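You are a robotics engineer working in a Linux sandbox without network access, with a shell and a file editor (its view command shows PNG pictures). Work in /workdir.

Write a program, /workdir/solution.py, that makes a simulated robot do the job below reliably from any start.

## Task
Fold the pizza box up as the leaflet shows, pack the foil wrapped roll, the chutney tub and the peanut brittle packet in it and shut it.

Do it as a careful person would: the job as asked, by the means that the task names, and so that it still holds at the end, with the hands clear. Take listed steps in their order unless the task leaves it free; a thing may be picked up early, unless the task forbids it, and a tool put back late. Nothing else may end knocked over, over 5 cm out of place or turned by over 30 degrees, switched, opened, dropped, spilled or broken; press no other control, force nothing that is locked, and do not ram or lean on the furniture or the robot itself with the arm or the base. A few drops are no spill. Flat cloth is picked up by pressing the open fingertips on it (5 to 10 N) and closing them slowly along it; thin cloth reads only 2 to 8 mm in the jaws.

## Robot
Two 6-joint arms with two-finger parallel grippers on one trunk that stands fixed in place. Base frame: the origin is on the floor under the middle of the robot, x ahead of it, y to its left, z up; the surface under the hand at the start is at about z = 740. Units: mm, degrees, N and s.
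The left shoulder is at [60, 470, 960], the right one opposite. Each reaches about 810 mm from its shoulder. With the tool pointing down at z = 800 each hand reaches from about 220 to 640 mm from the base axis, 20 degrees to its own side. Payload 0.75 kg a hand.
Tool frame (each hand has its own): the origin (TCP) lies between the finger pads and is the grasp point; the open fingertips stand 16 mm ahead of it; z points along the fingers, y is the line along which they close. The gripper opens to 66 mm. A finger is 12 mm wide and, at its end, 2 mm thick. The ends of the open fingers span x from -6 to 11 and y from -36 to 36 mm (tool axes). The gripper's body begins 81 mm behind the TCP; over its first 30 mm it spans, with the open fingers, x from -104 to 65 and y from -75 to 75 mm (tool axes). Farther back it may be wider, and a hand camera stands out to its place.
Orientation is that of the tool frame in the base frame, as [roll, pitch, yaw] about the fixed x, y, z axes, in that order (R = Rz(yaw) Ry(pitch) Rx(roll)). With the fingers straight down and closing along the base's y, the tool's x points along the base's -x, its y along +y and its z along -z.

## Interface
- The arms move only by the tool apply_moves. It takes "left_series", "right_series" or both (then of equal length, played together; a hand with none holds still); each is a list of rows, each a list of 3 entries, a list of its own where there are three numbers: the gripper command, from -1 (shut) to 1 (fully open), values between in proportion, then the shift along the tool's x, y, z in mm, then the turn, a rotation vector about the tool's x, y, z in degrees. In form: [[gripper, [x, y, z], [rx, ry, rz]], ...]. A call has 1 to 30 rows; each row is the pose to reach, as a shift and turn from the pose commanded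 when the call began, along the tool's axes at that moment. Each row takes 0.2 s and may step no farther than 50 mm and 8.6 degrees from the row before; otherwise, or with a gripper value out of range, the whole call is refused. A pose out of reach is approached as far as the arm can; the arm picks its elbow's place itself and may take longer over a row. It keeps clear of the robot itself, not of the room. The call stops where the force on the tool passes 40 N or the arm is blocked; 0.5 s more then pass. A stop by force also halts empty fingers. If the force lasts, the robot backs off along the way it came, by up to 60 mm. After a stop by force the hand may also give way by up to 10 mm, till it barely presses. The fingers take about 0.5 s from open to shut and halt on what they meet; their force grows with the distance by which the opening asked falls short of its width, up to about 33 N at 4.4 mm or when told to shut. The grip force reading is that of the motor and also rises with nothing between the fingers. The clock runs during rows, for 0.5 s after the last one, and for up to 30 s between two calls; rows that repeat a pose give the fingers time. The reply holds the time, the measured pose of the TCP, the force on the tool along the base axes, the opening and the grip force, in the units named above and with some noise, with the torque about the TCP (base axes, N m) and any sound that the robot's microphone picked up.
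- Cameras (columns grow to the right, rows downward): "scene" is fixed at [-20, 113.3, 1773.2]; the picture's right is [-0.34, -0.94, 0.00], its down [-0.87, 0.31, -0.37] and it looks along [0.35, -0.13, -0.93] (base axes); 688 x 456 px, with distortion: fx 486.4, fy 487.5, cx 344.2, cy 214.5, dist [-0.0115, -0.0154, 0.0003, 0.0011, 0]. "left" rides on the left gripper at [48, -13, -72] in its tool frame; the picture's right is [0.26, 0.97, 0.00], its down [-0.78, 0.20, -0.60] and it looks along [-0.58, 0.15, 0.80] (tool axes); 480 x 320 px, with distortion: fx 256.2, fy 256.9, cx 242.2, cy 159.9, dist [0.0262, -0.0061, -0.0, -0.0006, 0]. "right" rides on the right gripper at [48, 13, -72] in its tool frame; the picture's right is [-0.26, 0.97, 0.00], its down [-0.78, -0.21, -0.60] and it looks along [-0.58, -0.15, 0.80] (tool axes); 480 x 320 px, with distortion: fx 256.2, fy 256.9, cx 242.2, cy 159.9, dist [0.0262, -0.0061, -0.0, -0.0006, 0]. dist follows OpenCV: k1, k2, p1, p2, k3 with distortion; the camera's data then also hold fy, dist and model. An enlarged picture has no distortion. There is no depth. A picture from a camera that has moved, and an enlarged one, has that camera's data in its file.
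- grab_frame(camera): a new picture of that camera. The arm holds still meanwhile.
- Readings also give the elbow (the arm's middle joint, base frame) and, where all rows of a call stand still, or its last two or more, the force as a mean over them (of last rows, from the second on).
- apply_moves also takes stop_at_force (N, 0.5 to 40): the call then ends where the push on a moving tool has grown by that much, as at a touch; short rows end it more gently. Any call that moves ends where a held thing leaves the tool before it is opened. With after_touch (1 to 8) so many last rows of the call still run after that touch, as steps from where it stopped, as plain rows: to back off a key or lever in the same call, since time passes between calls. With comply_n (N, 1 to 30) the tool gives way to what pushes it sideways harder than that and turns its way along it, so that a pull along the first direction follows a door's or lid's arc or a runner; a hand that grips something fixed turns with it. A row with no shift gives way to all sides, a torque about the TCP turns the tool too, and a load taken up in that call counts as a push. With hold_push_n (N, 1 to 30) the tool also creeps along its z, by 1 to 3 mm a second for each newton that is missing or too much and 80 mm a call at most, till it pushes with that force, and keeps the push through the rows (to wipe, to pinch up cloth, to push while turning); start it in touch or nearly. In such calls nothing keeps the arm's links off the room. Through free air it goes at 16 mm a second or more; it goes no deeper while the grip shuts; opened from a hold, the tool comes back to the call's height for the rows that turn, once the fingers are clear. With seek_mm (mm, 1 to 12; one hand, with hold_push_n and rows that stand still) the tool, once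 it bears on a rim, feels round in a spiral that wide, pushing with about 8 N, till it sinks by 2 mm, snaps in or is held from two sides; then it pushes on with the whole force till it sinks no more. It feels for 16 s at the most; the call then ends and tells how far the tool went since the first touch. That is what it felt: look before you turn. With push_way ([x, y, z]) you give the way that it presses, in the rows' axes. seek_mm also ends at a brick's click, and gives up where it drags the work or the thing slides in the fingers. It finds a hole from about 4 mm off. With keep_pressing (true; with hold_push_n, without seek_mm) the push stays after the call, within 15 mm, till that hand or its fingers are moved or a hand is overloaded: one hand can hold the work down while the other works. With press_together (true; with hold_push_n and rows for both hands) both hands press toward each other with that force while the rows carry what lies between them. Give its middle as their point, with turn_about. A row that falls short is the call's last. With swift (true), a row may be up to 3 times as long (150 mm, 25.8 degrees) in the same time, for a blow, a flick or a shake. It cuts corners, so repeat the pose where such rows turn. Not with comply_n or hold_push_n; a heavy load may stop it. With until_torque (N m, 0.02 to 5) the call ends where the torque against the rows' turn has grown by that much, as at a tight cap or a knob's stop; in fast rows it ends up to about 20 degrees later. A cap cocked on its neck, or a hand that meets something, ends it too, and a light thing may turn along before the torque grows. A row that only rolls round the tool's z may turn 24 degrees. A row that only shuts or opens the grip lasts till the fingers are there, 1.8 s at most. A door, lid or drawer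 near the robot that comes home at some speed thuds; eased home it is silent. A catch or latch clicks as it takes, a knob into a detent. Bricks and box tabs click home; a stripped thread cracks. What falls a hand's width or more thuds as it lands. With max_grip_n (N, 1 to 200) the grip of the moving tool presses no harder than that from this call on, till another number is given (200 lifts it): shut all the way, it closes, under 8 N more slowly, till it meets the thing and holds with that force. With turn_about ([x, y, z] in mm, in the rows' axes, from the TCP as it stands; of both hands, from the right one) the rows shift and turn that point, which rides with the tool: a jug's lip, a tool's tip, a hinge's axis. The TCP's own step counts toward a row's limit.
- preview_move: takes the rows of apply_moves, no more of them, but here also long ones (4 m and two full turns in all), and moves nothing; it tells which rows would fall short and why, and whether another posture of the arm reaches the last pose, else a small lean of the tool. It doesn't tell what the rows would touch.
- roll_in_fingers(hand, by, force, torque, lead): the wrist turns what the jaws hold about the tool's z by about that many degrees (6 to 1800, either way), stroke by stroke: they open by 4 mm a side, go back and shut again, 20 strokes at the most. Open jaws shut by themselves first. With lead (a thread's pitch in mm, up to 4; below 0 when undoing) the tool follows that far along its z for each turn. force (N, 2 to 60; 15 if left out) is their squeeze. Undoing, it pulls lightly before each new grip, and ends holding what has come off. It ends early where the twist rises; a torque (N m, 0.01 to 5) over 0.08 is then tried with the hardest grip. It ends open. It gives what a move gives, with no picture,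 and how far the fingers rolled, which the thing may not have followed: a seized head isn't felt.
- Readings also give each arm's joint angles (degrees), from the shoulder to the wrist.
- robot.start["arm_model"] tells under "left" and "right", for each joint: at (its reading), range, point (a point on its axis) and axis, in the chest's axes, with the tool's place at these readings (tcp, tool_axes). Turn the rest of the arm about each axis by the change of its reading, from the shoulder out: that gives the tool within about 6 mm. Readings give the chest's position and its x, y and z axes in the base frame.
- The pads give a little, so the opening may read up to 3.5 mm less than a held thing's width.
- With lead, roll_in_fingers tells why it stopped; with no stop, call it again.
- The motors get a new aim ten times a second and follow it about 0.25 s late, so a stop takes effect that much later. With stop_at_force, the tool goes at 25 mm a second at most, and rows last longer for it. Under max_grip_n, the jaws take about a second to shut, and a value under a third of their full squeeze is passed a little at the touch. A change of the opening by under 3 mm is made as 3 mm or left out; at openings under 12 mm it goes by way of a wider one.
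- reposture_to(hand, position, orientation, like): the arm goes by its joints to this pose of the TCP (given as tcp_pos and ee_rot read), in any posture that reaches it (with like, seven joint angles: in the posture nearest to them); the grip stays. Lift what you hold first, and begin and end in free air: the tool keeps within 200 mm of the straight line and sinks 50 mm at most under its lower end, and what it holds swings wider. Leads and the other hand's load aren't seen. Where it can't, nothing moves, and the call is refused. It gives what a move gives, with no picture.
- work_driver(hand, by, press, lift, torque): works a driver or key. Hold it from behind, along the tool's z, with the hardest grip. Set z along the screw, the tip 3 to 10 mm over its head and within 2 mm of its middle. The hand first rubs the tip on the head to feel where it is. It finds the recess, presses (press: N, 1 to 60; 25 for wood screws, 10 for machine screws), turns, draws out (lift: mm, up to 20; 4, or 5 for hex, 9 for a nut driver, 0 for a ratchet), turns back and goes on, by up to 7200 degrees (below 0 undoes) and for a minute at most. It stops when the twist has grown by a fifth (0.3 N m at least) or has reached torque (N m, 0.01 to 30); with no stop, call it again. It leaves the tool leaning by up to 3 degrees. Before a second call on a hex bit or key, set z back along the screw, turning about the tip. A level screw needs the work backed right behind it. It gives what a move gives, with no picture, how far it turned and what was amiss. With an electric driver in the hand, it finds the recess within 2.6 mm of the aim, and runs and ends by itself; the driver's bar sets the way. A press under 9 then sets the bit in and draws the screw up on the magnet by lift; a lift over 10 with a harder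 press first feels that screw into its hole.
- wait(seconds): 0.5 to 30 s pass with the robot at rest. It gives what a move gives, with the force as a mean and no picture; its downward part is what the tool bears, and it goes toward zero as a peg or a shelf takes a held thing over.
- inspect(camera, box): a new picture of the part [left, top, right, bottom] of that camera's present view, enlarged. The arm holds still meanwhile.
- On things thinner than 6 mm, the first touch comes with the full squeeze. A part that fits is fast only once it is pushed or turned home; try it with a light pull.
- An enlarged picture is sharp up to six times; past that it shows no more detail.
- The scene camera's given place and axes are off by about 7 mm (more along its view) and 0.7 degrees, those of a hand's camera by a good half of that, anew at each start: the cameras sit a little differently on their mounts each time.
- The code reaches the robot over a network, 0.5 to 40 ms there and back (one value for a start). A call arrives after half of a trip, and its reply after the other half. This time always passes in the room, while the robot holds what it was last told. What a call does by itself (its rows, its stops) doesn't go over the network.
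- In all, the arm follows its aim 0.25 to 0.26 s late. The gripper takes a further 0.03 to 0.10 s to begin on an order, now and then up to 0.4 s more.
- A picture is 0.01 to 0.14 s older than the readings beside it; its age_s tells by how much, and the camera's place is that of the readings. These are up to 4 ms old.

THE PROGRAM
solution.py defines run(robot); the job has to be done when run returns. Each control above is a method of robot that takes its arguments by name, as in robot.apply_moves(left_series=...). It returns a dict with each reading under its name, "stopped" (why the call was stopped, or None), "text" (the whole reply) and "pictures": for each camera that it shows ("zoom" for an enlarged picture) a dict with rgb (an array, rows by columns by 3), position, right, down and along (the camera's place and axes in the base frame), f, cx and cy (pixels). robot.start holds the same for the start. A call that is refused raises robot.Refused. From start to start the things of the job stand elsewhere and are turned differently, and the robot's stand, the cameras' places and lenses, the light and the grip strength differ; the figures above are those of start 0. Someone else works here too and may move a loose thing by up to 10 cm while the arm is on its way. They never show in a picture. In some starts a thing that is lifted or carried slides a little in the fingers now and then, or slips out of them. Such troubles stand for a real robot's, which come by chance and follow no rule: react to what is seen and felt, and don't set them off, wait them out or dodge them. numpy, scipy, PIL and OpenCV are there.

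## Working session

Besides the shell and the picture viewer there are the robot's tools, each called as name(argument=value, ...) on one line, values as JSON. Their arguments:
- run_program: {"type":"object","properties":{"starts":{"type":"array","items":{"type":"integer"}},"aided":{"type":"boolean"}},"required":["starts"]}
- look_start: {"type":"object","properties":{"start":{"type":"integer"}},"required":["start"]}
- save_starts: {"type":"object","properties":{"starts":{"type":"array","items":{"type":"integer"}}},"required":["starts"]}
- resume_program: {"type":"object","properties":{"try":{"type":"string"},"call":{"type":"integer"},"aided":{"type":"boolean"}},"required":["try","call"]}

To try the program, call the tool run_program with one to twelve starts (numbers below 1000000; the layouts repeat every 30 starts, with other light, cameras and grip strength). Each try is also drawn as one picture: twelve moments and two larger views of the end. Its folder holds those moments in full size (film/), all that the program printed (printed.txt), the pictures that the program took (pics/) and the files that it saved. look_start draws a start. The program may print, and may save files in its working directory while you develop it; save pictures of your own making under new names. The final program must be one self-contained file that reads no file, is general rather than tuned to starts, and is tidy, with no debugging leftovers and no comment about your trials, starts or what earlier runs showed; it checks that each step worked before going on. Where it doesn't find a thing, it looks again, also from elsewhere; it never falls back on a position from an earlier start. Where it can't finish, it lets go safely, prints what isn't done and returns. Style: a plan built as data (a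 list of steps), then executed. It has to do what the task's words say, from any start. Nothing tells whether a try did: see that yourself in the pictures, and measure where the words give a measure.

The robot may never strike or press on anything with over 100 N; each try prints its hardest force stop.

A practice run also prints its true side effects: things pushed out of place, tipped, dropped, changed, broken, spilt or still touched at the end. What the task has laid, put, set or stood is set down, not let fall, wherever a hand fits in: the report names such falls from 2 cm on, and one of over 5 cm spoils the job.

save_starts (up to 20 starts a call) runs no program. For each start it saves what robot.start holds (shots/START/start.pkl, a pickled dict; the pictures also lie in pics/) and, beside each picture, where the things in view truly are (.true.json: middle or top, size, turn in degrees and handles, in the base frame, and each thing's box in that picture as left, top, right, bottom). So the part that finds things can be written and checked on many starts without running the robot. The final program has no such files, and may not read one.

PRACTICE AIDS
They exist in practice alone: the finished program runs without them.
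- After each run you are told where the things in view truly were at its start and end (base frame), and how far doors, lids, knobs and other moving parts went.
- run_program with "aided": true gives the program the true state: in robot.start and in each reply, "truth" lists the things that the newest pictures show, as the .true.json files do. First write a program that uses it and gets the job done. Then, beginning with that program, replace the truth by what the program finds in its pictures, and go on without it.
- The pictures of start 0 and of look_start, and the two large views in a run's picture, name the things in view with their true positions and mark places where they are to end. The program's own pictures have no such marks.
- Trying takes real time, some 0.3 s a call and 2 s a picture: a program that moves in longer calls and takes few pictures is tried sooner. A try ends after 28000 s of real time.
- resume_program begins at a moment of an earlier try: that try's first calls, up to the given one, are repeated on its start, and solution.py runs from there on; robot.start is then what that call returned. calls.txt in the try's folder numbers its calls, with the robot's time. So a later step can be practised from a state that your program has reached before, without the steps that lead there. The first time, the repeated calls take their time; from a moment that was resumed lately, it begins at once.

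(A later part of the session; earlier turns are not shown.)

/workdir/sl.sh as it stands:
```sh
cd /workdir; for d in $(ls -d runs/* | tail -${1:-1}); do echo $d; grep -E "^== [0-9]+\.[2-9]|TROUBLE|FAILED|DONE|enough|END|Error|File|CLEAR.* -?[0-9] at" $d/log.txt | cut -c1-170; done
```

run_program(starts=[1,2,3,18,8,9,10,13,16,17], aided=true)

```text
start 1: the program ran to its end; ended at 2403 s after 1185 calls; force stops 1, the hardest at 40 N; side effects: none; picture: runs/086_start1/film.png
truly, at the start (base frame, mm): pizza box middle [364.0, -181.0, 741.0], turned 177.0 degrees; foil wrapped roll middle [472.0, 162.0, 752.0], turned -88.0 degrees; pizza box inside top [364.0, -183.0, 743.0], turned 177.0 degrees; chutney tub middle [500.0, 32.0, 752.0], turned -2.0 degrees; peanut brittle packet middle [233.0, 72.0, 749.0], turned -178.0 degrees; pizza box right side middle [257.0, -176.0, 741.0], turned to -0.0 degrees (shut 90.0, open 0.0); pizza box front wall middle [369.0, -69.0, 741.0], turned to -0.0 degrees (shut 90.0, open 0.0); pizza box right front ear middle [262.0, -64.0, 741.0], turned to -0.0 degrees (shut 90.0, open 0.0); pizza box wall top middle [371.0, -40.0, 741.0], turned to -0.0 degrees (shut 90.0, open 0.0); pizza box inner wall middle [372.0, -12.0, 741.0], turned to -0.0 degrees (shut 90.0, open 0.0); pizza box left side middle [471.0, -187.0, 741.0], turned to -0.0 degrees (shut 90.0, open 0.0); pizza box back wall middle [358.0, -294.0, 741.0], turned to -0.0 degrees (shut 90.0, open 0.0); pizza box left front ear middle [476.0, -74.0, 741.0], turned to -0.0 degrees (shut 90.0, open 0.0); pizza box right back ear middle [252.0, -288.0, 741.0], turned to 0.0 degrees (shut 90.0, open 0.0); pizza box left back ear middle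 [465.0, -298.0, 741.0], turned to 0.0 degrees (shut 90.0, open 0.0); pizza box lid middle [353.0, -401.0, 741.0], turned to 0.0 degrees (shut 90.0, open 0.0)
truly, at the end (base frame, mm): pizza box middle [376.0, 19.0, 741.0], turned -179.0 degrees; foil wrapped roll middle [377.0, -21.0, 755.0], turned -179.0 degrees; pizza box inside top [376.0, 18.0, 743.0], turned -179.0 degrees; chutney tub middle [416.0, 43.0, 755.0], turned -91.0 degrees; peanut brittle packet middle [341.0, 39.0, 752.0], turned -89.0 degrees; pizza box inner wall middle [373.0, 148.0, 782.0], turned to 66.8 degrees (shut 90.0, open 0.0); pizza box wall top middle [373.0, 158.0, 757.0], turned to 36.8 degrees (shut 90.0, open 0.0)
truly, parts that move: pizza box right side turns from 90 (shut) to 0 (open) degrees: -0 at the start, -0 to 141.2 on the way, 82.4 at the end; pizza box front wall turns from 90 (shut) to 0 (open) degrees: -0 at the start, -0.2 to 90.6 on the way, 14.1 at the end; pizza box right front ear turns from 90 (shut) to 0 (open) degrees: -0 at the start, -13.8 to 143.6 on the way, 83.5 at the end; pizza box wall top turns from 90 (shut) to 0 (open) degrees: -0 at the start, -0.6 to 80.2 on the way, 36.8 at the end; pizza box inner wall turns from 90 (shut) to 0 (open) degrees: -0 at the start, -0 to 141.6 on the way, 66.8 at the end; pizza box left side turns from 90 (shut) to 0 (open) degrees: -0 at the start, -0 to 140.9 on the way, 82.5 at the end; pizza box back wall turns from 90 (shut) to 0 (open) degrees: -0 at the start, -1.3 to 90.5 on the way, 48.2 at the end; pizza box left front ear turns from 90 (shut) to 0 (open) degrees: -0 at the start, -13.1 to 145.6 on the way, 84.5 at the end
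FAILED shut the lid

start 2: the program ran to its end; ended at 1848 s after 853 calls; force stops 0; side effects: none; picture: runs/086_start2/film.png
truly, at the start (base frame, mm): pizza box middle [301.0, -276.0, 741.0], turned 173.0 degrees; foil wrapped roll middle [419.0, 8.0, 752.0], turned -118.0 degrees; pizza box inside top [301.0, -278.0, 743.0], turned 173.0 degrees; chutney tub middle [257.0, 2.0, 752.0], turned -86.0 degrees; peanut brittle packet middle [300.0, 86.0, 749.0], turned 60.0 degrees; pizza box inner wall middle [321.0, -108.0, 741.0], turned to -0.0 degrees (shut 90.0, open 0.0); pizza box left side middle [408.0, -289.0, 741.0], turned to -0.0 degrees (shut 90.0, open 0.0); pizza box left back ear middle [395.0, -400.0, 741.0], turned to 0.0 degrees (shut 90.0, open 0.0); pizza box wall top middle [317.0, -136.0, 741.0], turned to -0.0 degrees (shut 90.0, open 0.0); pizza box back wall middle [288.0, -388.0, 741.0], turned to -0.0 degrees (shut 90.0, open 0.0); pizza box front wall middle [314.0, -165.0, 741.0], turned to -0.0 degrees (shut 90.0, open 0.0); pizza box left front ear middle [420.0, -177.0, 741.0], turned to -0.0 degrees (shut 90.0, open 0.0); pizza box right front ear middle [208.0, -152.0, 741.0], turned to -0.0 degrees (shut 90.0, open 0.0); pizza box right side middle [195.0, -264.0, 741.0], turned to -0.0 degrees (shut 90.0, open 0.0); pizza box left lid wing middle [372.0, -509.0, 741.0], turned to 0.0 degrees (shut 90.0, open 0.0); pizza box right back ear middle [182.0, -375.0, 741.0], turned to 0.0 degrees (shut 90.0, open 0.0)
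truly, at the end (base frame, mm): pizza box middle [377.0, 43.0, 741.0], turned 179.0 degrees; pizza box wall top middle [379.0, 126.0, 792.0], turned to 92.4 degrees (shut 90.0, open 0.0); pizza box right front ear middle [326.0, 127.0, 767.0], turned to 89.6 degrees (shut 90.0, open 0.0); pizza box front wall middle [379.0, 130.0, 767.0], turned to 89.5 degrees (shut 90.0, open 0.0)
truly, parts that move: pizza box inner wall turns from 90 (shut) to 0 (open) degrees: -0 at the start, -0 to 141.1 on the way, 88.1 at the end; pizza box left side turns from 90 (shut) to 0 (open) degrees: -0 at the start, -0 to 140.2 on the way, 89.5 at the end; pizza box left back ear turns from 90 (shut) to 0 (open) degrees: 0 at the start, -11.6 to 145.7 on the way, 89.5 at the end; pizza box wall top turns from 90 (shut) to 0 (open) degrees: -0 at the start, -0.6 to 92.4 on the way, 92.4 at the end; pizza box back wall turns from 90 (shut) to 0 (open) degrees: -0 at the start, -1.2 to 90.5 on the way, 89 at the end; pizza box front wall turns from 90 (shut) to 0 (open) degrees: -0 at the start, -0.2 to 90.6 on the way, 89.5 at the end; pizza box left front ear turns from 90 (shut) to 0 (open) degrees: -0 at the start, -11.6 to 145.2 on the way, 89.6 at the end; pizza box right front ear turns from 90 (shut) to 0 (open) degrees: -0 at the start, -10.7 to 144.5 on the way, 89.6 at the end

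start 3: the program ran to its end; ended at 1823 s after 837 calls; force stops 0; side effects: none; picture: runs/086_start3/film.png
truly, at the start (base frame, mm): pizza box middle [326.0, -250.0, 741.0], turned -177.0 degrees; foil wrapped roll middle [435.0, -7.0, 752.0], turned 173.0 degrees; pizza box inside top [326.0, -251.0, 743.0], turned -177.0 degrees; chutney tub middle [355.0, 228.0, 752.0], turned 129.0 degrees; peanut brittle packet middle [533.0, 137.0, 749.0], turned 122.0 degrees; pizza box front wall middle [321.0, -138.0, 741.0], turned to -0.0 degrees (shut 90.0, open 0.0); pizza box wall top middle [319.0, -109.0, 741.0], turned to -0.0 degrees (shut 90.0, open 0.0); pizza box inner wall middle [318.0, -80.0, 741.0], turned to -0.0 degrees (shut 90.0, open 0.0); pizza box left front ear middle [427.0, -132.0, 741.0], turned to -0.0 degrees (shut 90.0, open 0.0); pizza box right front ear middle [214.0, -143.0, 741.0], turned to -0.0 degrees (shut 90.0, open 0.0); pizza box left side middle [433.0, -244.0, 741.0], turned to -0.0 degrees (shut 90.0, open 0.0); pizza box right side middle [219.0, -255.0, 741.0], turned to -0.0 degrees (shut 90.0, open 0.0); pizza box back wall middle [332.0, -362.0, 741.0], turned to -0.0 degrees (shut 90.0, open 0.0); pizza box left back ear middle [439.0, -356.0, 741.0], turned to 0.0 degrees (shut 90.0, open 0.0); pizza box lid middle [337.0, -469.0, 741.0], turned to 0.0 degrees (shut 90.0, open 0.0); pizza box left lid wing middle [434.0, -467.0, 741.0], turned to 0.0 degrees (shut 90.0, open 0.0)
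truly, at the end (base frame, mm): pizza box wall top middle [377.0, 132.0, 792.0], turned to 92.9 degrees (shut 90.0, open 0.0); pizza box right front ear middle [325.0, 132.0, 767.0], turned to 89.6 degrees (shut 90.0, open 0.0); pizza box front wall middle [377.0, 136.0, 767.0], turned to 89.5 degrees (shut 90.0, open 0.0)
truly, parts that move: pizza box front wall turns from 90 (shut) to 0 (open) degrees: -0 at the start, -0.2 to 90.6 on the way, 89.5 at the end; pizza box wall top turns from 90 (shut) to 0 (open) degrees: -0 at the start, -0.6 to 92.9 on the way, 92.9 at the end; pizza box inner wall turns from 90 (shut) to 0 (open) degrees: -0 at the start, -0 to 142.3 on the way, 87.6 at the end; pizza box left front ear turns from 90 (shut) to 0 (open) degrees: -0 at the start, -12.4 to 143.8 on the way, 89.6 at the end; pizza box right front ear turns from 90 (shut) to 0 (open) degrees: -0 at the start, -10.9 to 143.8 on the way, 89.6 at the end; pizza box left side turns from 90 (shut) to 0 (open) degrees: -0 at the start, -0 to 140.6 on the way, 89.6 at the end; pizza box right side turns from 90 (shut) to 0 (open) degrees: -0 at the start, -0 to 139.9 on the way, 89.6 at the end; pizza box back wall turns from 90 (shut) to 0 (open) degrees: -0 at the start, -1.1 to 90.5 on the way, 88.6 at the end

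start 18: the program ran to its end; ended at 1825 s after 867 calls; force stops 0; side effects: none; picture: runs/086_start18/film.png
truly, at the start (base frame, mm): pizza box middle [249.0, -238.0, 741.0], turned 170.0 degrees; foil wrapped roll middle [535.0, 38.0, 752.0], turned 145.0 degrees; pizza box inside top [249.0, -240.0, 743.0], turned 170.0 degrees; chutney tub middle [449.0, -65.0, 752.0], turned -12.0 degrees; peanut brittle packet middle [262.0, 76.0, 749.0], turned -91.0 degrees; pizza box left back ear middle [335.0, -367.0, 741.0], turned to 0.0 degrees (shut 90.0, open 0.0); pizza box inner wall middle [279.0, -71.0, 741.0], turned to -0.0 degrees (shut 90.0, open 0.0); pizza box left lid wing middle [305.0, -474.0, 741.0], turned to 0.0 degrees (shut 90.0, open 0.0); pizza box wall top middle [274.0, -99.0, 741.0], turned to -0.0 degrees (shut 90.0, open 0.0); pizza box front wall middle [269.0, -128.0, 741.0], turned to -0.0 degrees (shut 90.0, open 0.0); pizza box left side middle [355.0, -257.0, 741.0], turned to -0.0 degrees (shut 90.0, open 0.0); pizza box right front ear middle [163.0, -109.0, 741.0], turned to -0.0 degrees (shut 90.0, open 0.0); leaflet middle [661.0, -312.0, 873.0], turned -72.0 degrees; pizza box back wall middle [229.0, -349.0, 741.0], turned to -0.0 degrees (shut 90.0, open 0.0); pizza box lid middle [211.0, -454.0, 741.0], turned to 0.0 degrees (shut 90.0, open 0.0); pizza box left front ear middle [374.0, -146.0, 741.0], turned to -0.0 degrees (shut 90.0, open 0.0)
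truly, at the end (base frame, mm): pizza box wall top middle [370.0, 135.0, 792.0], turned to 93.9 degrees (shut 90.0, open 0.0); pizza box right front ear middle [318.0, 134.0, 767.0], turned to 89.6 degrees (shut 90.0, open 0.0); pizza box front wall middle [370.0, 139.0, 767.0], turned to 89.5 degrees (shut 90.0, open 0.0)
truly, parts that move: pizza box left back ear turns from 90 (shut) to 0 (open) degrees: 0 at the start, -13.6 to 146.2 on the way, 89.7 at the end; pizza box inner wall turns from 90 (shut) to 0 (open) degrees: -0 at the start, -0 to 146.2 on the way, 86.6 at the end; pizza box left lid wing turns from 90 (shut) to 0 (open) degrees: 0 at the start, 0 to 156.4 on the way, 91.3 at the end; pizza box wall top turns from 90 (shut) to 0 (open) degrees: -0 at the start, -0.5 to 94.1 on the way, 93.9 at the end; pizza box front wall turns from 90 (shut) to 0 (open) degrees: -0 at the start, -0.2 to 90.6 on the way, 89.5 at the end; pizza box left side turns from 90 (shut) to 0 (open) degrees: -0 at the start, -0 to 141.2 on the way, 89.7 at the end; pizza box right front ear turns from 90 (shut) to 0 (open) degrees: -0 at the start, -14.8 to 142.9 on the way, 89.6 at the end; pizza box back wall turns from 90 (shut) to 0 (open) degrees: -0 at the start, -1.6 to 90.5 on the way, 87.5 at the end

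start 8: the program ran to its end; ended at 1601 s after 724 calls; force stops 0; side effects: none; picture: runs/086_start8/film.png
truly, at the start (base frame, mm): pizza box middle [357.0, -74.0, 741.0], turned -172.0 degrees; foil wrapped roll middle [578.0, 120.0, 752.0], turned 4.0 degrees; pizza box inside top [358.0, -76.0, 743.0], turned -172.0 degrees; chutney tub middle [468.0, 161.0, 752.0], turned -41.0 degrees; peanut brittle packet middle [299.0, 203.0, 749.0], turned -84.0 degrees; pizza box back wall middle [373.0, -186.0, 741.0], turned to -0.0 degrees (shut 90.0, open 0.0); pizza box inner wall middle [333.0, 93.0, 741.0], turned to -0.0 degrees (shut 90.0, open 0.0); pizza box left back ear middle [479.0, -170.0, 741.0], turned to 0.0 degrees (shut 90.0, open 0.0); pizza box wall top middle [337.0, 65.0, 741.0], turned to -0.0 degrees (shut 90.0, open 0.0); pizza box left side middle [463.0, -59.0, 741.0], turned to -0.0 degrees (shut 90.0, open 0.0); pizza box right back ear middle [267.0, -200.0, 741.0], turned to 0.0 degrees (shut 90.0, open 0.0); pizza box lid middle [389.0, -291.0, 741.0], turned to 0.0 degrees (shut 90.0, open 0.0); pizza box left front ear middle [447.0, 52.0, 741.0], turned to -0.0 degrees (shut 90.0, open 0.0); pizza box front wall middle [341.0, 37.0, 741.0], turned to -0.0 degrees (shut 90.0, open 0.0); pizza box right side middle [251.0, -90.0, 741.0], turned to -0.0 degrees (shut 90.0, open 0.0); pizza box left lid wing middle [485.0, -281.0, 741.0], turned to 0.0 degrees (shut 90.0, open 0.0)
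truly, at the end (base frame, mm): pizza box middle [376.0, 49.0, 741.0], turned -179.0 degrees; pizza box wall top middle [375.0, 133.0, 792.0], turned to 92.1 degrees (shut 90.0, open 0.0); pizza box right front ear middle [323.0, 132.0, 767.0], turned to 89.6 degrees (shut 90.0, open 0.0); pizza box front wall middle [375.0, 136.0, 767.0], turned to 89.5 degrees (shut 90.0, open 0.0)
truly, parts that move: pizza box back wall turns from 90 (shut) to 0 (open) degrees: -0 at the start, -1.2 to 90.5 on the way, 88.6 at the end; pizza box inner wall turns from 90 (shut) to 0 (open) degrees: -0 at the start, -0 to 143 on the way, 88.4 at the end; pizza box left back ear turns from 90 (shut) to 0 (open) degrees: 0 at the start, -14.1 to 145.4 on the way, 89.5 at the end; pizza box wall top turns from 90 (shut) to 0 (open) degrees: -0 at the start, -0.8 to 92.1 on the way, 92.1 at the end; pizza box left side turns from 90 (shut) to 0 (open) degrees: -0 at the start, -0 to 141.4 on the way, 89.5 at the end; pizza box right back ear turns from 90 (shut) to 0 (open) degrees: 0 at the start, -17.2 to 146.8 on the way, 89.5 at the end; pizza box lid turns from 90 (shut) to 0 (open) degrees: 0 at the start, -1.2 to 92.8 on the way, 92.8 at the end; pizza box left front ear turns from 90 (shut) to 0 (open) degrees: -0 at the start, -14.1 to 144.2 on the way, 89.6 at the end

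start 9: the program ran to its end; ended at 1801 s after 828 calls; force stops 0; side effects: none; picture: runs/086_start9/film.png
truly, at the start (base frame, mm): pizza box middle [277.0, -153.0, 741.0], turned -171.0 degrees; foil wrapped roll middle [505.0, 9.0, 752.0], turned -13.0 degrees; pizza box inside top [277.0, -155.0, 743.0], turned -171.0 degrees; chutney tub middle [289.0, 113.0, 752.0], turned 10.0 degrees; peanut brittle packet middle [394.0, 191.0, 749.0], turned -137.0 degrees; pizza box left side middle [383.0, -137.0, 741.0], turned to -0.0 degrees (shut 90.0, open 0.0); pizza box left back ear middle [400.0, -248.0, 741.0], turned to 0.0 degrees (shut 90.0, open 0.0); pizza box back wall middle [294.0, -264.0, 741.0], turned to -0.0 degrees (shut 90.0, open 0.0); pizza box left front ear middle [366.0, -26.0, 741.0], turned to -0.0 degrees (shut 90.0, open 0.0); pizza box front wall middle [260.0, -42.0, 741.0], turned to -0.0 degrees (shut 90.0, open 0.0); pizza box left lid wing middle [406.0, -359.0, 741.0], turned to 0.0 degrees (shut 90.0, open 0.0); pizza box inner wall middle [251.0, 14.0, 741.0], turned to -0.0 degrees (shut 90.0, open 0.0); pizza box wall top middle [256.0, -14.0, 741.0], turned to -0.0 degrees (shut 90.0, open 0.0); pizza box lid middle [310.0, -370.0, 741.0], turned to 0.0 degrees (shut 90.0, open 0.0); pizza box right side middle [171.0, -170.0, 741.0], turned to 0.0 degrees (shut 90.0, open 0.0); pizza box right back ear middle [188.0, -280.0, 741.0], turned to 0.0 degrees (shut 90.0, open 0.0)
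truly, at the end (base frame, mm): pizza box middle [374.0, 54.0, 741.0], turned 180.0 degrees; pizza box wall top middle [375.0, 137.0, 793.0], turned to 90.2 degrees (shut 90.0, open 0.0); pizza box right front ear middle [322.0, 137.0, 767.0], turned to 89.6 degrees (shut 90.0, open 0.0); pizza box front wall middle [375.0, 141.0, 767.0], turned to 89.5 degrees (shut 90.0, open 0.0); pizza box inner wall middle [375.0, 134.0, 767.0], turned to 90.3 degrees (shut 90.0, open 0.0); pizza box lid flap middle [375.0, 130.0, 771.0], turned to 85.8 degrees (shut 90.0, open 0.0)
truly, parts that move: pizza box left side turns from 90 (shut) to 0 (open) degrees: -0 at the start, -0 to 142.5 on the way, 89.3 at the end; pizza box left back ear turns from 90 (shut) to 0 (open) degrees: 0 at the start, -17.3 to 145 on the way, 89.5 at the end; pizza box back wall turns from 90 (shut) to 0 (open) degrees: -0 at the start, -1.1 to 90.5 on the way, 88.1 at the end; pizza box left front ear turns from 90 (shut) to 0 (open) degrees: -0 at the start, -17.3 to 143.8 on the way, 89.6 at the end; pizza box front wall turns from 90 (shut) to 0 (open) degrees: -0 at the start, -0.3 to 90.6 on the way, 89.5 at the end; pizza box left lid wing turns from 90 (shut) to 0 (open) degrees: 0 at the start, 0 to 147.5 on the way, 87.9 at the end; pizza box inner wall turns from 90 (shut) to 0 (open) degrees: -0 at the start, -0 to 138.5 on the way, 90.3 at the end; pizza box wall top turns from 90 (shut) to 0 (open) degrees: -0 at the start, -1.2 to 90.3 on the way, 90.2 at the end

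start 10: the program ran to its end; ended at 1797 s after 846 calls; force stops 0; side effects: none; picture: runs/086_start10/film.png
truly, at the start (base frame, mm): pizza box middle [451.0, -312.0, 741.0], turned 175.0 degrees; foil wrapped roll middle [543.0, 10.0, 752.0], turned -71.0 degrees; pizza box inside top [451.0, -314.0, 743.0], turned 175.0 degrees; chutney tub middle [329.0, -65.0, 752.0], turned 83.0 degrees; peanut brittle packet middle [321.0, 198.0, 749.0], turned -89.0 degrees; pizza box back wall middle [442.0, -424.0, 741.0], turned to -0.0 degrees (shut 90.0, open 0.0); pizza box right side middle [344.0, -303.0, 741.0], turned to -0.0 degrees (shut 90.0, open 0.0); pizza box left side middle [558.0, -321.0, 741.0], turned to -0.0 degrees (shut 90.0, open 0.0); pizza box right back ear middle [335.0, -415.0, 741.0], turned to 0.0 degrees (shut 90.0, open 0.0); pizza box left back ear middle [548.0, -433.0, 741.0], turned to 0.0 degrees (shut 90.0, open 0.0); pizza box front wall middle [460.0, -201.0, 741.0], turned to -0.0 degrees (shut 90.0, open 0.0); pizza box inner wall middle [465.0, -143.0, 741.0], turned to -0.0 degrees (shut 90.0, open 0.0); pizza box lid middle [433.0, -531.0, 741.0], turned to 0.0 degrees (shut 90.0, open 0.0); pizza box wall top middle [463.0, -172.0, 741.0], turned to -0.0 degrees (shut 90.0, open 0.0); pizza box right front ear middle [354.0, -191.0, 741.0], turned to -0.0 degrees (shut 90.0, open 0.0); pizza box left front ear middle [567.0, -209.0, 741.0], turned to -0.0 degrees (shut 90.0, open 0.0)
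truly, at the end (base frame, mm): pizza box middle [368.0, 48.0, 741.0], turned -180.0 degrees; pizza box wall top middle [367.0, 132.0, 792.0], turned to 94.3 degrees (shut 90.0, open 0.0); pizza box right front ear middle [315.0, 131.0, 767.0], turned to 89.6 degrees (shut 90.0, open 0.0); pizza box front wall middle [367.0, 135.0, 767.0], turned to 89.5 degrees (shut 90.0, open 0.0)
truly, parts that move: pizza box back wall turns from 90 (shut) to 0 (open) degrees: -0 at the start, -1.2 to 90.5 on the way, 87.5 at the end; pizza box right side turns from 90 (shut) to 0 (open) degrees: -0 at the start, -0 to 142.8 on the way, 89.7 at the end; pizza box left side turns from 90 (shut) to 0 (open) degrees: -0 at the start, -0 to 142.3 on the way, 89.7 at the end; pizza box right back ear turns from 90 (shut) to 0 (open) degrees: 0 at the start, -18.3 to 147.6 on the way, 89.9 at the end; pizza box left back ear turns from 90 (shut) to 0 (open) degrees: 0 at the start, -16.5 to 145.5 on the way, 89.9 at the end; pizza box front wall turns from 90 (shut) to 0 (open) degrees: -0 at the start, -0.2 to 90.6 on the way, 89.5 at the end; pizza box inner wall turns from 90 (shut) to 0 (open) degrees: -0 at the start, -0 to 141.2 on the way, 86.1 at the end; pizza box lid turns from 90 (shut) to 0 (open) degrees: 0 at the start, -1.3 to 93 on the way, 93 at the end

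start 13: the program ran to its end; ended at 1763 s after 819 calls; force stops 0; side effects: none; picture: runs/086_start13/film.png
truly, at the start (base frame, mm): pizza box middle [279.0, -183.0, 741.0], turned -154.0 degrees; foil wrapped roll middle [420.0, 125.0, 752.0], turned -85.0 degrees; pizza box inside top [280.0, -184.0, 743.0], turned -154.0 degrees; chutney tub middle [400.0, 248.0, 752.0], turned 36.0 degrees; peanut brittle packet middle [286.0, 116.0, 749.0], turned -137.0 degrees; pizza box left side middle [376.0, -135.0, 741.0], turned to -0.0 degrees (shut 90.0, open 0.0); pizza box left front ear middle [326.0, -34.0, 741.0], turned to -0.0 degrees (shut 90.0, open 0.0); pizza box front wall middle [230.0, -82.0, 741.0], turned to -0.0 degrees (shut 90.0, open 0.0); pizza box wall top middle [217.0, -56.0, 741.0], turned to -0.0 degrees (shut 90.0, open 0.0); pizza box left back ear middle [425.0, -236.0, 741.0], turned to 0.0 degrees (shut 90.0, open 0.0); pizza box inner wall middle [205.0, -30.0, 741.0], turned to -0.0 degrees (shut 90.0, open 0.0); pizza box back wall middle [329.0, -283.0, 741.0], turned to -0.0 degrees (shut 90.0, open 0.0); pizza box right side middle [183.0, -230.0, 741.0], turned to 0.0 degrees (shut 90.0, open 0.0); pizza box right back ear middle [233.0, -330.0, 741.0], turned to 0.0 degrees (shut 90.0, open 0.0); pizza box left lid wing middle [464.0, -340.0, 741.0], turned to 0.0 degrees (shut 90.0, open 0.0); pizza box lid middle [376.0, -379.0, 741.0], turned to 0.0 degrees (shut 90.0, open 0.0)
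truly, at the end (base frame, mm): pizza box middle [375.0, 43.0, 741.0], turned -179.0 degrees; leaflet middle [620.0, -355.0, 873.0], turned -92.0 degrees; pizza box wall top middle [374.0, 126.0, 792.0], turned to 91.5 degrees (shut 90.0, open 0.0); pizza box right front ear middle [322.0, 125.0, 767.0], turned to 89.6 degrees (shut 90.0, open 0.0)
truly, parts that move: pizza box left side turns from 90 (shut) to 0 (open) degrees: -0 at the start, -0 to 139.3 on the way, 89.4 at the end; pizza box left front ear turns from 90 (shut) to 0 (open) degrees: -0 at the start, -9.7 to 143.7 on the way, 89.6 at the end; pizza box front wall turns from 90 (shut) to 0 (open) degrees: -0 at the start, -0.2 to 90.6 on the way, 89.5 at the end; pizza box wall top turns from 90 (shut) to 0 (open) degrees: -0 at the start, -0.5 to 93.8 on the way, 91.5 at the end; pizza box left back ear turns from 90 (shut) to 0 (open) degrees: 0 at the start, -9.7 to 144.3 on the way, 89.7 at the end; pizza box inner wall turns from 90 (shut) to 0 (open) degrees: -0 at the start, -0.1 to 144.7 on the way, 89 at the end; pizza box back wall turns from 90 (shut) to 0 (open) degrees: -0 at the start, -1.2 to 90.5 on the way, 87.5 at the end; pizza box right side turns from 90 (shut) to 0 (open) degrees: 0 at the start, 0 to 141.5 on the way, 89.4 at the end

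start 16: the program ran to its end; ended at 1791 s after 816 calls; force stops 0; side effects: none; picture: runs/086_start16/film.png
truly, at the start (base frame, mm): pizza box middle [300.0, -158.0, 741.0], turned 169.0 degrees; foil wrapped roll middle [477.0, 59.0, 752.0], turned -162.0 degrees; pizza box inside top [299.0, -159.0, 743.0], turned 169.0 degrees; chutney tub middle [277.0, 141.0, 752.0], turned -104.0 degrees; peanut brittle packet middle [492.0, 228.0, 749.0], turned 106.0 degrees; pizza box inner wall middle [332.0, 9.0, 741.0], turned to -0.0 degrees (shut 90.0, open 0.0); pizza box left side middle [405.0, -178.0, 741.0], turned to -0.0 degrees (shut 90.0, open 0.0); pizza box wall top middle [327.0, -19.0, 741.0], turned to -0.0 degrees (shut 90.0, open 0.0); pizza box left back ear middle [383.0, -288.0, 741.0], turned to 0.0 degrees (shut 90.0, open 0.0); pizza box back wall middle [278.0, -268.0, 741.0], turned to -0.0 degrees (shut 90.0, open 0.0); pizza box front wall middle [321.0, -47.0, 741.0], turned to -0.0 degrees (shut 90.0, open 0.0); pizza box right front ear middle [216.0, -27.0, 741.0], turned to -0.0 degrees (shut 90.0, open 0.0); pizza box left front ear middle [426.0, -68.0, 741.0], turned to -0.0 degrees (shut 90.0, open 0.0); pizza box right side middle [195.0, -137.0, 741.0], turned to -0.0 degrees (shut 90.0, open 0.0); pizza box left lid wing middle [352.0, -395.0, 741.0], turned to 0.0 degrees (shut 90.0, open 0.0); leaflet middle [654.0, -193.0, 873.0], turned -90.0 degrees
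truly, at the end (base frame, mm): pizza box wall top middle [375.0, 138.0, 792.0], turned to 93.5 degrees (shut 90.0, open 0.0); pizza box front wall middle [375.0, 141.0, 767.0], turned to 89.5 degrees (shut 90.0, open 0.0); pizza box inner wall middle [375.0, 135.0, 767.0], turned to 87.0 degrees (shut 90.0, open 0.0); pizza box lid flap middle [375.0, 130.0, 770.0], turned to 85.4 degrees (shut 90.0, open 0.0)
truly, parts that move: pizza box inner wall turns from 90 (shut) to 0 (open) degrees: -0 at the start, -0 to 140.3 on the way, 87 at the end; pizza box left side turns from 90 (shut) to 0 (open) degrees: -0 at the start, -0 to 140.7 on the way, 89.6 at the end; pizza box wall top turns from 90 (shut) to 0 (open) degrees: -0 at the start, -0.5 to 93.5 on the way, 93.5 at the end; pizza box left back ear turns from 90 (shut) to 0 (open) degrees: 0 at the start, -12.6 to 143.6 on the way, 89.5 at the end; pizza box back wall turns from 90 (shut) to 0 (open) degrees: -0 at the start, -1.2 to 90.5 on the way, 88.8 at the end; pizza box front wall turns from 90 (shut) to 0 (open) degrees: -0 at the start, -0.2 to 90.6 on the way, 89.5 at the end; pizza box right front ear turns from 90 (shut) to 0 (open) degrees: -0 at the start, -9.8 to 144.5 on the way, 89.6 at the end; pizza box left front ear turns from 90 (shut) to 0 (open) degrees: -0 at the start, -12.6 to 144.3 on the way, 89.6 at the end

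start 17: the program ran to its end; ended at 1768 s after 814 calls; force stops 4, the hardest at 43 N; side effects: none; picture: runs/086_start17/film.png
truly, at the start (base frame, mm): pizza box middle [390.0, -135.0, 741.0], turned 153.0 degrees; foil wrapped roll middle [609.0, 164.0, 752.0], turned 8.0 degrees; pizza box inside top [389.0, -136.0, 743.0], turned 153.0 degrees; chutney tub middle [403.0, 207.0, 752.0], turned -120.0 degrees; peanut brittle packet middle [313.0, 93.0, 749.0], turned -36.0 degrees; pizza box back wall middle [340.0, -235.0, 741.0], turned to -0.0 degrees (shut 90.0, open 0.0); pizza box left side middle [486.0, -183.0, 741.0], turned to -0.0 degrees (shut 90.0, open 0.0); pizza box left back ear middle [435.0, -283.0, 741.0], turned to 0.0 degrees (shut 90.0, open 0.0); pizza box right side middle [294.0, -86.0, 741.0], turned to -0.0 degrees (shut 90.0, open 0.0); pizza box right back ear middle [244.0, -186.0, 741.0], turned to 0.0 degrees (shut 90.0, open 0.0); pizza box lid middle [291.0, -330.0, 741.0], turned to -0.0 degrees (shut 90.0, open 0.0); pizza box front wall middle [441.0, -34.0, 741.0], turned to -0.0 degrees (shut 90.0, open 0.0); pizza box right front ear middle [345.0, 14.0, 741.0], turned to -0.0 degrees (shut 90.0, open 0.0); pizza box left lid wing middle [376.0, -377.0, 741.0], turned to 0.0 degrees (shut 90.0, open 0.0); pizza box left front ear middle [536.0, -82.0, 741.0], turned to -0.0 degrees (shut 90.0, open 0.0); pizza box wall top middle [454.0, -9.0, 741.0], turned to -0.0 degrees (shut 90.0, open 0.0)
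truly, at the end (base frame, mm): pizza box middle [389.0, 55.0, 741.0], turned -179.0 degrees; foil wrapped roll middle [393.0, 11.0, 755.0], turned 1.0 degrees; pizza box inside top [389.0, 54.0, 743.0], turned -179.0 degrees; chutney tub middle [428.0, 77.0, 755.0], turned -118.0 degrees; peanut brittle packet middle [354.0, 78.0, 752.0], turned 91.0 degrees; pizza box wall top middle [387.0, 139.0, 793.0], turned to 75.7 degrees (shut 90.0, open 0.0); pizza box front wall middle [387.0, 142.0, 767.0], turned to 89.6 degrees (shut 90.0, open 0.0); pizza box inner wall middle [387.0, 135.0, 769.0], turned to 103.2 degrees (shut 90.0, open 0.0)
truly, parts that move: pizza box back wall turns from 90 (shut) to 0 (open) degrees: -0 at the start, -1.5 to 90.5 on the way, 50.7 at the end; pizza box left side turns from 90 (shut) to 0 (open) degrees: -0 at the start, -0 to 139.9 on the way, 89.1 at the end; pizza box left back ear turns from 90 (shut) to 0 (open) degrees: 0 at the start, -11 to 145.9 on the way, 86.4 at the end; pizza box right side turns from 90 (shut) to 0 (open) degrees: -0 at the start, -0 to 139.5 on the way, 89.3 at the end; pizza box right back ear turns from 90 (shut) to 0 (open) degrees: 0 at the start, -10.2 to 144.4 on the way, 86.5 at the end; pizza box lid turns from 90 (shut) to 0 (open) degrees: -0 at the start, -1.2 to 78.8 on the way, 57.6 at the end; pizza box front wall turns from 90 (shut) to 0 (open) degrees: -0 at the start, -0.2 to 90.6 on the way, 89.6 at the end; pizza box right front ear turns from 90 (shut) to 0 (open) degrees: -0 at the start, -10.2 to 143.9 on the way, 89.6 at the end
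FAILED shut the lid
```

```bash
cd /workdir; sh sl.sh 10
```

```text
runs/086_start1
== 14.2 fold the inner wall down into its slots (call 482, 1034s)
== 14.3 fold the inner wall down into its slots (call 549, 1164s)
== 14.4 fold the inner wall down into its slots (call 617, 1296s)
== 23.2 shut the lid (call 1061, 2218s)
TROUBLE 1070 stopped in row 15 (right hand): the force on the tool passed its limit at 40 N (the readings are from after the stop)
== 23.3 shut the lid (call 1074, 2251s)
TROUBLE 1128 the box does not slide into place
== 23.4 shut the lid (call 1130, 2327s)
TROUBLE 1183 the box does not slide into place
FAILED shut the lid the box does not slide into place
END sim 2402.3 real 1222 cpu 41
runs/086_start10
== 14.2 fold the inner wall down into its slots (call 455, 984s)
TROUBLE 771 the fingers missed the peanut brittle packet
== 22.2 pack the peanut brittle packet (call 775, 1649s)
DONE call 846
END sim 1796.5 real 905 cpu 30
runs/086_start13
DONE call 819
END sim 1763.1 real 886 cpu 29
runs/086_start16
DONE call 816
END sim 1790.9 real 876 cpu 28
runs/086_start17
TROUBLE 744 stopped in row 20 (left hand): the force on the tool passed its limit at 43 N (the readings are from after the stop)
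== 23.2 shut the lid (call 749, 1632s)
TROUBLE 762 stopped in row 20 (right hand): the force on the tool passed its limit at 40 N (the readings are from after the stop)
== 23.3 shut the lid (call 766, 1669s)
TROUBLE 786 stopped in row 18 (right hand): the force on the tool passed its limit at 40 N (the readings are from after the stop)
== 23.4 shut the lid (call 790, 1719s)
TROUBLE 810 stopped in row 17 (right hand): the force on the tool passed its limit at 40 N (the readings are from after the stop)
FAILED shut the lid stopped in row 17 (right hand): the force on the tool passed its limit at 40 N (the readings are from after the stop)
END sim 1767.6 real 876 cpu 31
runs/086_start18
== 16.2 fold the near wing in (call 533, 1143s)
DONE call 867
END sim 1825.3 real 914 cpu 31
runs/086_start2
== 17.2 fold the far wing in (call 612, 1314s)
DONE call 853
END sim 1848.1 real 929 cpu 30
runs/086_start3
== 17.2 fold the far wing in (call 575, 1253s)
DONE call 837
END sim 1823.1 real 922 cpu 29
runs/086_start8
TROUBLE 655 the fingers missed the peanut brittle packet
== 22.2 pack the peanut brittle packet (call 659, 1460s)
DONE call 724
END sim 1600.6 real 804 cpu 28
runs/086_start9
TROUBLE 37 the fingers missed the foil wrapped roll
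== 2.2 put the foil wrapped roll out of the way (call 41, 76s)
DONE call 828
END sim 1801.1 real 885 cpu 30
```

```bash
cd /workdir && sed -n '/^== 13.1/,/^== 15.1/p' runs/086_start1/log.txt | cut -c1-190 | head -120
```

```text
== 13.1 fold the front wall up (call 391, 852s)
394 pin r 25,-30,2 -35,-31,2 e -5,-3,-4 w 60.2 0.6 | 365,-75,741 -2 t0 front=8 top=1 inner=83 
395 look 98 367,-72,-2 e2,3,0 front=7/8 inner=84/83
401 under l 24,136,1 24,91,46 e -1,5,-2 w 64.1 0.4 | front=10 
403 up l 27,87,43 28,42,89 e 3,1,1 w 64.4 0.6 | front=90 nfe=90 ffe=90 
410 look 97/89 84/95 97/89 368,-71,-2 e3,4,0 front=52/49
== 14.1 fold the inner wall down into its slots (call 414, 903s)
415 look 97 368,-71,-2 e3,4,0
420 hold r 22,-62,41 -22,-62,41 e 0,-2,-4 w 44.2 0.0 | ns=90 fs=88 front=48 nfe=88 ffe=86 nbe=83 fbe=84 
424 up l 26,90,38 26,56,72 e 1,2,-1 w 48.2 1.0 | 365,-75,742 -2 t0 front=86 nfe=89 ffe=89 
425 (3, 85, 36, 0) l 27,90,35 27,52,61 e 2,2,-1 w 45.5 0.5 | 365,-75,741 -2 t0 inner=89 
426 (5, 102, 33, 1) l 27,89,32 27,52,49 e 2,2,-1 w 40.8 0.3 | top=3 inner=104 
427 (8, 120, 29, 3) l 27,90,29 27,58,38 e 2,2,0 w 33.6 0.8 | front=85 top=5 inner=123 
428 (12, 138, 24, 5) l 27,87,27 27,66,31 e 2,0,3 w 21.6 1.5 | front=90 top=7 inner=140 
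429 (25, 140, 20, 6) l 27,87,26 27,69,31 e 2,-2,7 w 18.0 11.5 | top=14 
431 shut l 26,87,26 26,79,26 e 1,-1,8 w 8.3 21.3 | fs=90 top=56 inner=122 nbe=81 fbe=81 
440 touch r -56,81,56 -56,81,56 e -1,-2,0 w 0.0 0.1 | 365,-76,742 -2 t1 top=59 inner=120 
442 18 r -56,81,56 -56,81,56 e -1,-2,2 w 0.0 0.1 | 365,-75,742 -2 t1 
443 23 r -56,81,55 -56,81,55 e -1,-2,1 w 0.0 0.1 | 365,-75,743 -2 t1 
444 28 r -56,82,55 -56,82,55 e -1,-2,1 w 0.0 0.0 | 
445 33 r -56,81,55 -56,81,55 e -1,-2,1 w 0.0 0.1 | 365,-75,742 -2 t0 
446 38 r -56,81,55 -56,81,55 e -1,-2,1 w 0.0 0.1 | 365,-75,742 -2 t1 top=61 inner=118 
447 pressed r -56,81,55 -56,81,55 e -1,-2,1 w 0.0 0.1 | 365,-75,743 -2 t1 top=63 inner=116 
454 touch r -57,85,56 -57,85,56 e -2,0,0 w 0.0 0.1 | 365,-75,742 -2 t0 
456 18 r -57,85,56 -57,85,56 e -2,0,2 w 0.0 0.1 | 
457 23 r -57,85,56 -57,85,56 e -2,0,2 w 0.0 0.2 | 
458 28 r -57,86,56 -57,86,56 e -2,0,2 w 0.0 0.1 | 365,-75,742 -2 t1 
459 33 r -57,86,56 -57,86,56 e -2,0,2 w 0.0 0.0 | 365,-75,743 -2 t1 
460 38 r -57,86,56 -57,86,56 e -2,0,2 w 0.0 0.1 | 365,-75,742 -2 t1 
461 pressed r -57,86,55 -57,86,55 e -2,0,1 w 0.0 0.0 | top=68 inner=112 
466 touch r -56,78,55 -56,78,55 e -1,-3,-1 w 0.0 0.2 | 365,-75,742 -2 t0 
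468 18 r -56,79,54 -56,79,54 e -1,-2,0 w 0.0 0.1 | 
469 23 r -56,79,54 -56,79,54 e -1,-2,0 w 0.0 0.2 | 365,-75,742 -2 t1 
470 28 r -56,79,54 -56,79,54 e -1,-2,0 w 0.0 0.1 | 
471 33 r -56,80,54 -56,80,54 e -1,-2,0 w 0.0 0.2 | 365,-75,743 -2 t1 
472 pressed r -56,80,54 -56,80,54 e -1,-1,0 w 0.0 0.0 | 
482 look 77/72 87/56 84/52 367,-72,-2 e3,4,-0 ns=89 fs=88 front=90 top=90 inner=90 nfe=90
== 14.2 fold the inner wall down into its slots (call 482, 1034s)
483 look 80 367,-72,-2 e3,4,-0
488 hold r 23,-62,41 -23,-62,40 e 0,-2,-4 w 46.0 0.0 | 364,-76,741 -2 t0 front=51 inner=79 ffe=86 nbe=79 fbe=79 
492 up l 26,89,38 26,55,72 e 1,1,-1 w 48.1 0.5 | 364,-76,742 -2 t1 front=87 top=36 ffe=90 
493 (3, 85, 36, 0) l 26,90,36 26,52,61 e 1,2,-1 w 45.4 0.4 | front=86 
494 (5, 102, 33, 1) l 27,91,31 27,52,48 e 2,3,-2 w 42.6 0.6 | 364,-76,741 -2 t0 front=83 
495 (8, 120, 29, 3) l 27,91,28 27,60,36 e 2,4,-1 w 31.7 1.1 | top=43 inner=91 
496 (12, 138, 24, 5) l 26,88,23 26,66,27 e 1,1,-1 w 22.1 0.6 | front=88 top=47 inner=107 
497 (25, 140, 20, 6) l 24,86,16 24,73,19 e -1,-1,-4 w 13.4 4.0 | front=90 top=50 inner=123 
499 shut l 22,87,18 22,79,18 e -3,0,0 w 8.2 20.0 | 363,-75,742 -2 t0 top=59 inner=120 fbe=76 
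506 touch r -54,85,57 -54,85,57 e 1,1,1 w 0.0 0.0 | 364,-74,742 -2 t0 
508 18 r -55,85,56 -55,85,56 e 0,1,2 w 0.0 0.0 | 
509 23 r -54,85,56 -54,85,56 e 1,2,2 w 0.0 0.1 | top=61 inner=119 
510 28 r -54,85,56 -54,85,56 e 1,2,2 w 0.0 0.0 | 
511 33 r -54,85,55 -54,85,55 e 1,2,1 w 0.0 0.0 | 
512 38 r -54,85,55 -54,85,55 e 1,2,1 w 0.0 0.1 | 
513 pressed r -54,85,55 -54,85,55 e 1,2,1 w 0.0 0.1 | top=67 inner=113 
520 touch r -53,87,56 -53,87,56 e 2,2,0 w 0.0 0.1 | 
522 18 r -53,88,56 -53,88,56 e 2,2,2 w 0.0 0.0 | 
523 23 r -53,88,56 -53,88,56 e 2,2,2 w 0.0 0.1 | 
524 28 r -53,88,56 -53,88,56 e 2,2,2 w 0.0 0.1 | 365,-73,742 -2 t0 
525 33 r -53,88,56 -53,88,56 e 2,2,2 w 0.0 0.0 | 
526 38 r -53,88,56 -53,88,56 e 2,2,2 w 0.0 0.0 | 364,-73,742 -2 t0 
527 pressed r -53,88,55 -53,88,55 e 2,2,1 w 0.0 0.0 | top=69 inner=111 
532 touch r -56,82,55 -56,82,55 e -1,1,-1 w 0.0 0.1 | 365,-74,742 -2 t0 
534 18 r -56,82,55 -56,82,55 e -1,1,1 w 0.0 0.2 | 
535 23 r -56,82,55 -56,82,55 e -1,1,1 w 0.0 0.1 | 365,-73,742 -2 t0 
536 28 r -56,83,54 -56,83,54 e -1,1,0 w 0.0 0.2 | 
537 33 r -56,83,54 -56,83,54 e -1,1,0 w 0.0 0.0 | 
538 38 r -56,83,54 -56,83,54 e -1,1,0 w 0.0 0.0 | 
539 pressed r -56,83,54 -56,83,54 e -1,1,0 w 0.0 0.0 | 365,-73,742 -2 t1 top=74 inner=106 
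549 look 80/70 99/89 95/82 368,-70,-3 e3,4,0 front=55 top=43 inner=82
== 14.3 fold the inner wall down into its slots (call 549, 1164s)
550 look 99 368,-70,-3 e3,4,0
556 hold r 23,-63,40 -24,-63,40 e -1,-3,-5 w 46.7 0.0 | 365,-74,743 -2 t1 fs=87 inner=78 ffe=85 nbe=72 fbe=73 
560 up l 26,90,37 26,55,71 e 1,2,-2 w 48.2 1.2 | 365,-74,744 -2 t2 front=85 top=38 back=2 ffe=89 nbe=71 fbe=71 
561 (3, 85, 36, 0) l 26,89,35 27,52,61 e 2,2,-1 w 45.6 0.2 | 365,-74,744 -3 t2 
562 (5, 102, 33, 1) l 26,91,31 27,54,48 e 1,3,-2 w 40.6 0.0 | 365,-74,742 -3 t1 front=83 
563 (8, 120, 29, 3) l 25,91,28 25,58,36 e 0,2,-1 w 34.3 0.4 | 365,-74,741 -3 t0 fs=89 top=44 inner=88 nbe=69 fbe=70 
564 (12, 138, 24, 5) l 23,88,23 23,66,27 e -2,0,-1 w 22.6 0.6 | front=88 top=51 inner=103 
565 (25, 140, 20, 6) l 25,87,18 25,72,21 e 0,-1,-2 w 15.4 2.3 | 366,-74,741 -3 t0 top=54 inner=115 
567 shut l 23,87,19 23,79,19 e -2,0,1 w 8.2 19.5 | 365,-73,742 -2 t1 front=90 top=59 inner=120 
575 touch r -55,83,56 -55,83,56 e 0,-1,0 w 0.0 22.7 | 365,-73,743 -2 t1 
577 18 r -55,83,56 -55,83,56 e 0,-1,2 w 0.0 22.5 | back=-0 
578 23 r -55,83,56 -55,83,56 e 0,0,2 w 0.0 22.5 | 366,-73,743 -2 t1 top=61 inner=118 
579 28 r -54,83,55 -54,83,55 e 1,0,1 w 0.0 22.3 | 366,-73,742 -2 t1 
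580 33 r -54,83,55 -54,83,55 e 1,0,1 w 0.0 22.1 | 366,-72,742 -2 t0 
581 38 r -54,83,55 -54,83,55 e 1,-1,1 w 0.0 22.6 | top=64 inner=115 
582 pressed r -54,83,55 -54,83,55 e 1,0,1 w 0.0 22.2 | top=69 inner=111 
588 touch r -55,87,56 -55,87,56 e 0,1,0 w 0.0 21.9 | 
590 18 r -55,86,55 -55,86,55 e 0,1,1 w 0.0 22.4 | 
591 23 r -55,86,55 -55,86,55 e 0,1,1 w 0.0 21.7 | 
592 28 r -55,86,55 -55,86,55 e 0,1,1 w 0.0 22.1 | 
593 33 r -55,86,55 -55,86,55 e 0,1,1 w 0.0 22.0 | 
594 38 r -55,86,55 -55,86,55 e 0,1,1 w 0.0 22.0 | 
595 pressed r -54,86,55 -54,86,55 e 1,1,1 w 0.0 22.7 | 
600 touch r -56,80,54 -56,80,54 e -1,-1,-2 w 0.0 22.6 | 
602 18 r -56,81,54 -56,81,54 e -1,-1,0 w 0.0 22.4 | 
603 23 r -56,81,54 -56,81,54 e -1,-1,0 w 0.0 22.5 | 
604 28 r -56,81,54 -56,81,54 e -1,-1,0 w 0.0 22.7 | 
605 33 r -56,81,54 -56,81,54 e -1,-1,0 w 0.0 21.9 | 
606 38 r -56,81,54 -56,81,54 e -1,-1,0 w 0.0 22.5 | top=73 inner=108 
607 pressed r -56,81,53 -56,81,53 e -1,-1,-1 w 0.0 22.3 | top=79 inner=102 
617 look 81/74 99/93 96/85 369,-62,-2 e2,4,-0
== 14.4 fold the inner wall down into its slots (call 617, 1296s)
618 look 98 369,-62,-2 e2,4,-0 inner=80
623 hold r 22,-63,38 -22,-63,39 e 0,-3,-6 w 44.0 0.0 | 366,-66,743 -2 t1 inner=76 nfe=87 ffe=85 nbe=67 fbe=68 
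627 up l 26,90,40 26,55,74 e 1,2,0 w 48.6 0.4 | 367,-66,745 -2 t2 front=84 top=40 back=2 nfe=89 ffe=89 
628 (3, 85, 36, 0) l 26,90,35 26,52,61 e 1,2,-1 w 46.0 1.2 | 367,-66,743 -2 t1 nbe=64 fbe=65 
629 (5, 102, 33, 1) l 26,90,31 26,53,48 e 1,3,-2 w 40.6 0.9 | 367,-66,742 -3 t0 back=0 
630 (8, 120, 29, 3) l 27,91,28 27,60,36 e 2,3,-1 w 31.9 0.7 | 367,-66,741 -3 t0 top=47 inner=87 nbe=63 
631 (12, 138, 24, 5) l 26,88,23 26,68,27 e 1,1,-1 w 21.0 0.6 | front=88 top=54 inner=103 fbe=64 
632 (25, 140, 20, 6) l 26,88,17 26,73,21 e 1,0,-3 w 14.6 2.2 | front=90 top=59 inner=113 
634 shut l 24,88,17 24,80,17 e -1,0,-1 w 8.3 18.5 | 366,-65,742 -2 t0 top=62 inner=118 fbe=62 
641 touch r -56,85,56 -56,85,56 e -1,2,0 w 0.0 3.8 | 366,-64,742 -2 t0 nbe=68 fbe=69 
643 18 r -56,86,56 -56,86,56 e -1,3,2 w 0.0 3.5 | 366,-64,743 -2 t1 
644 23 r -56,87,56 -56,87,56 e -1,3,2 w 0.0 3.9 | 
645 28 r -56,87,56 -56,87,56 e -1,3,2 w 0.0 4.3 | top=64 inner=116 
646 33 r -56,86,56 -56,86,56 e -1,3,2 w 0.0 3.9 | 366,-64,742 -2 t1 top=66 inner=114 
647 38 r -55,86,55 -55,86,55 e 0,3,1 w 0.0 3.3 | top=68 inner=112 
648 pressed r -56,86,54 -56,86,54 e -1,3,0 w 0.0 3.8 | top=74 inner=106 
653 touch r -56,86,55 -56,86,55 e -1,0,-1 w 0.0 3.2 | 366,-64,742 -2 t0 
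655 18 r -56,86,54 -56,86,54 e -1,1,0 w 0.0 4.0 | 366,-63,742 -2 t0 
```

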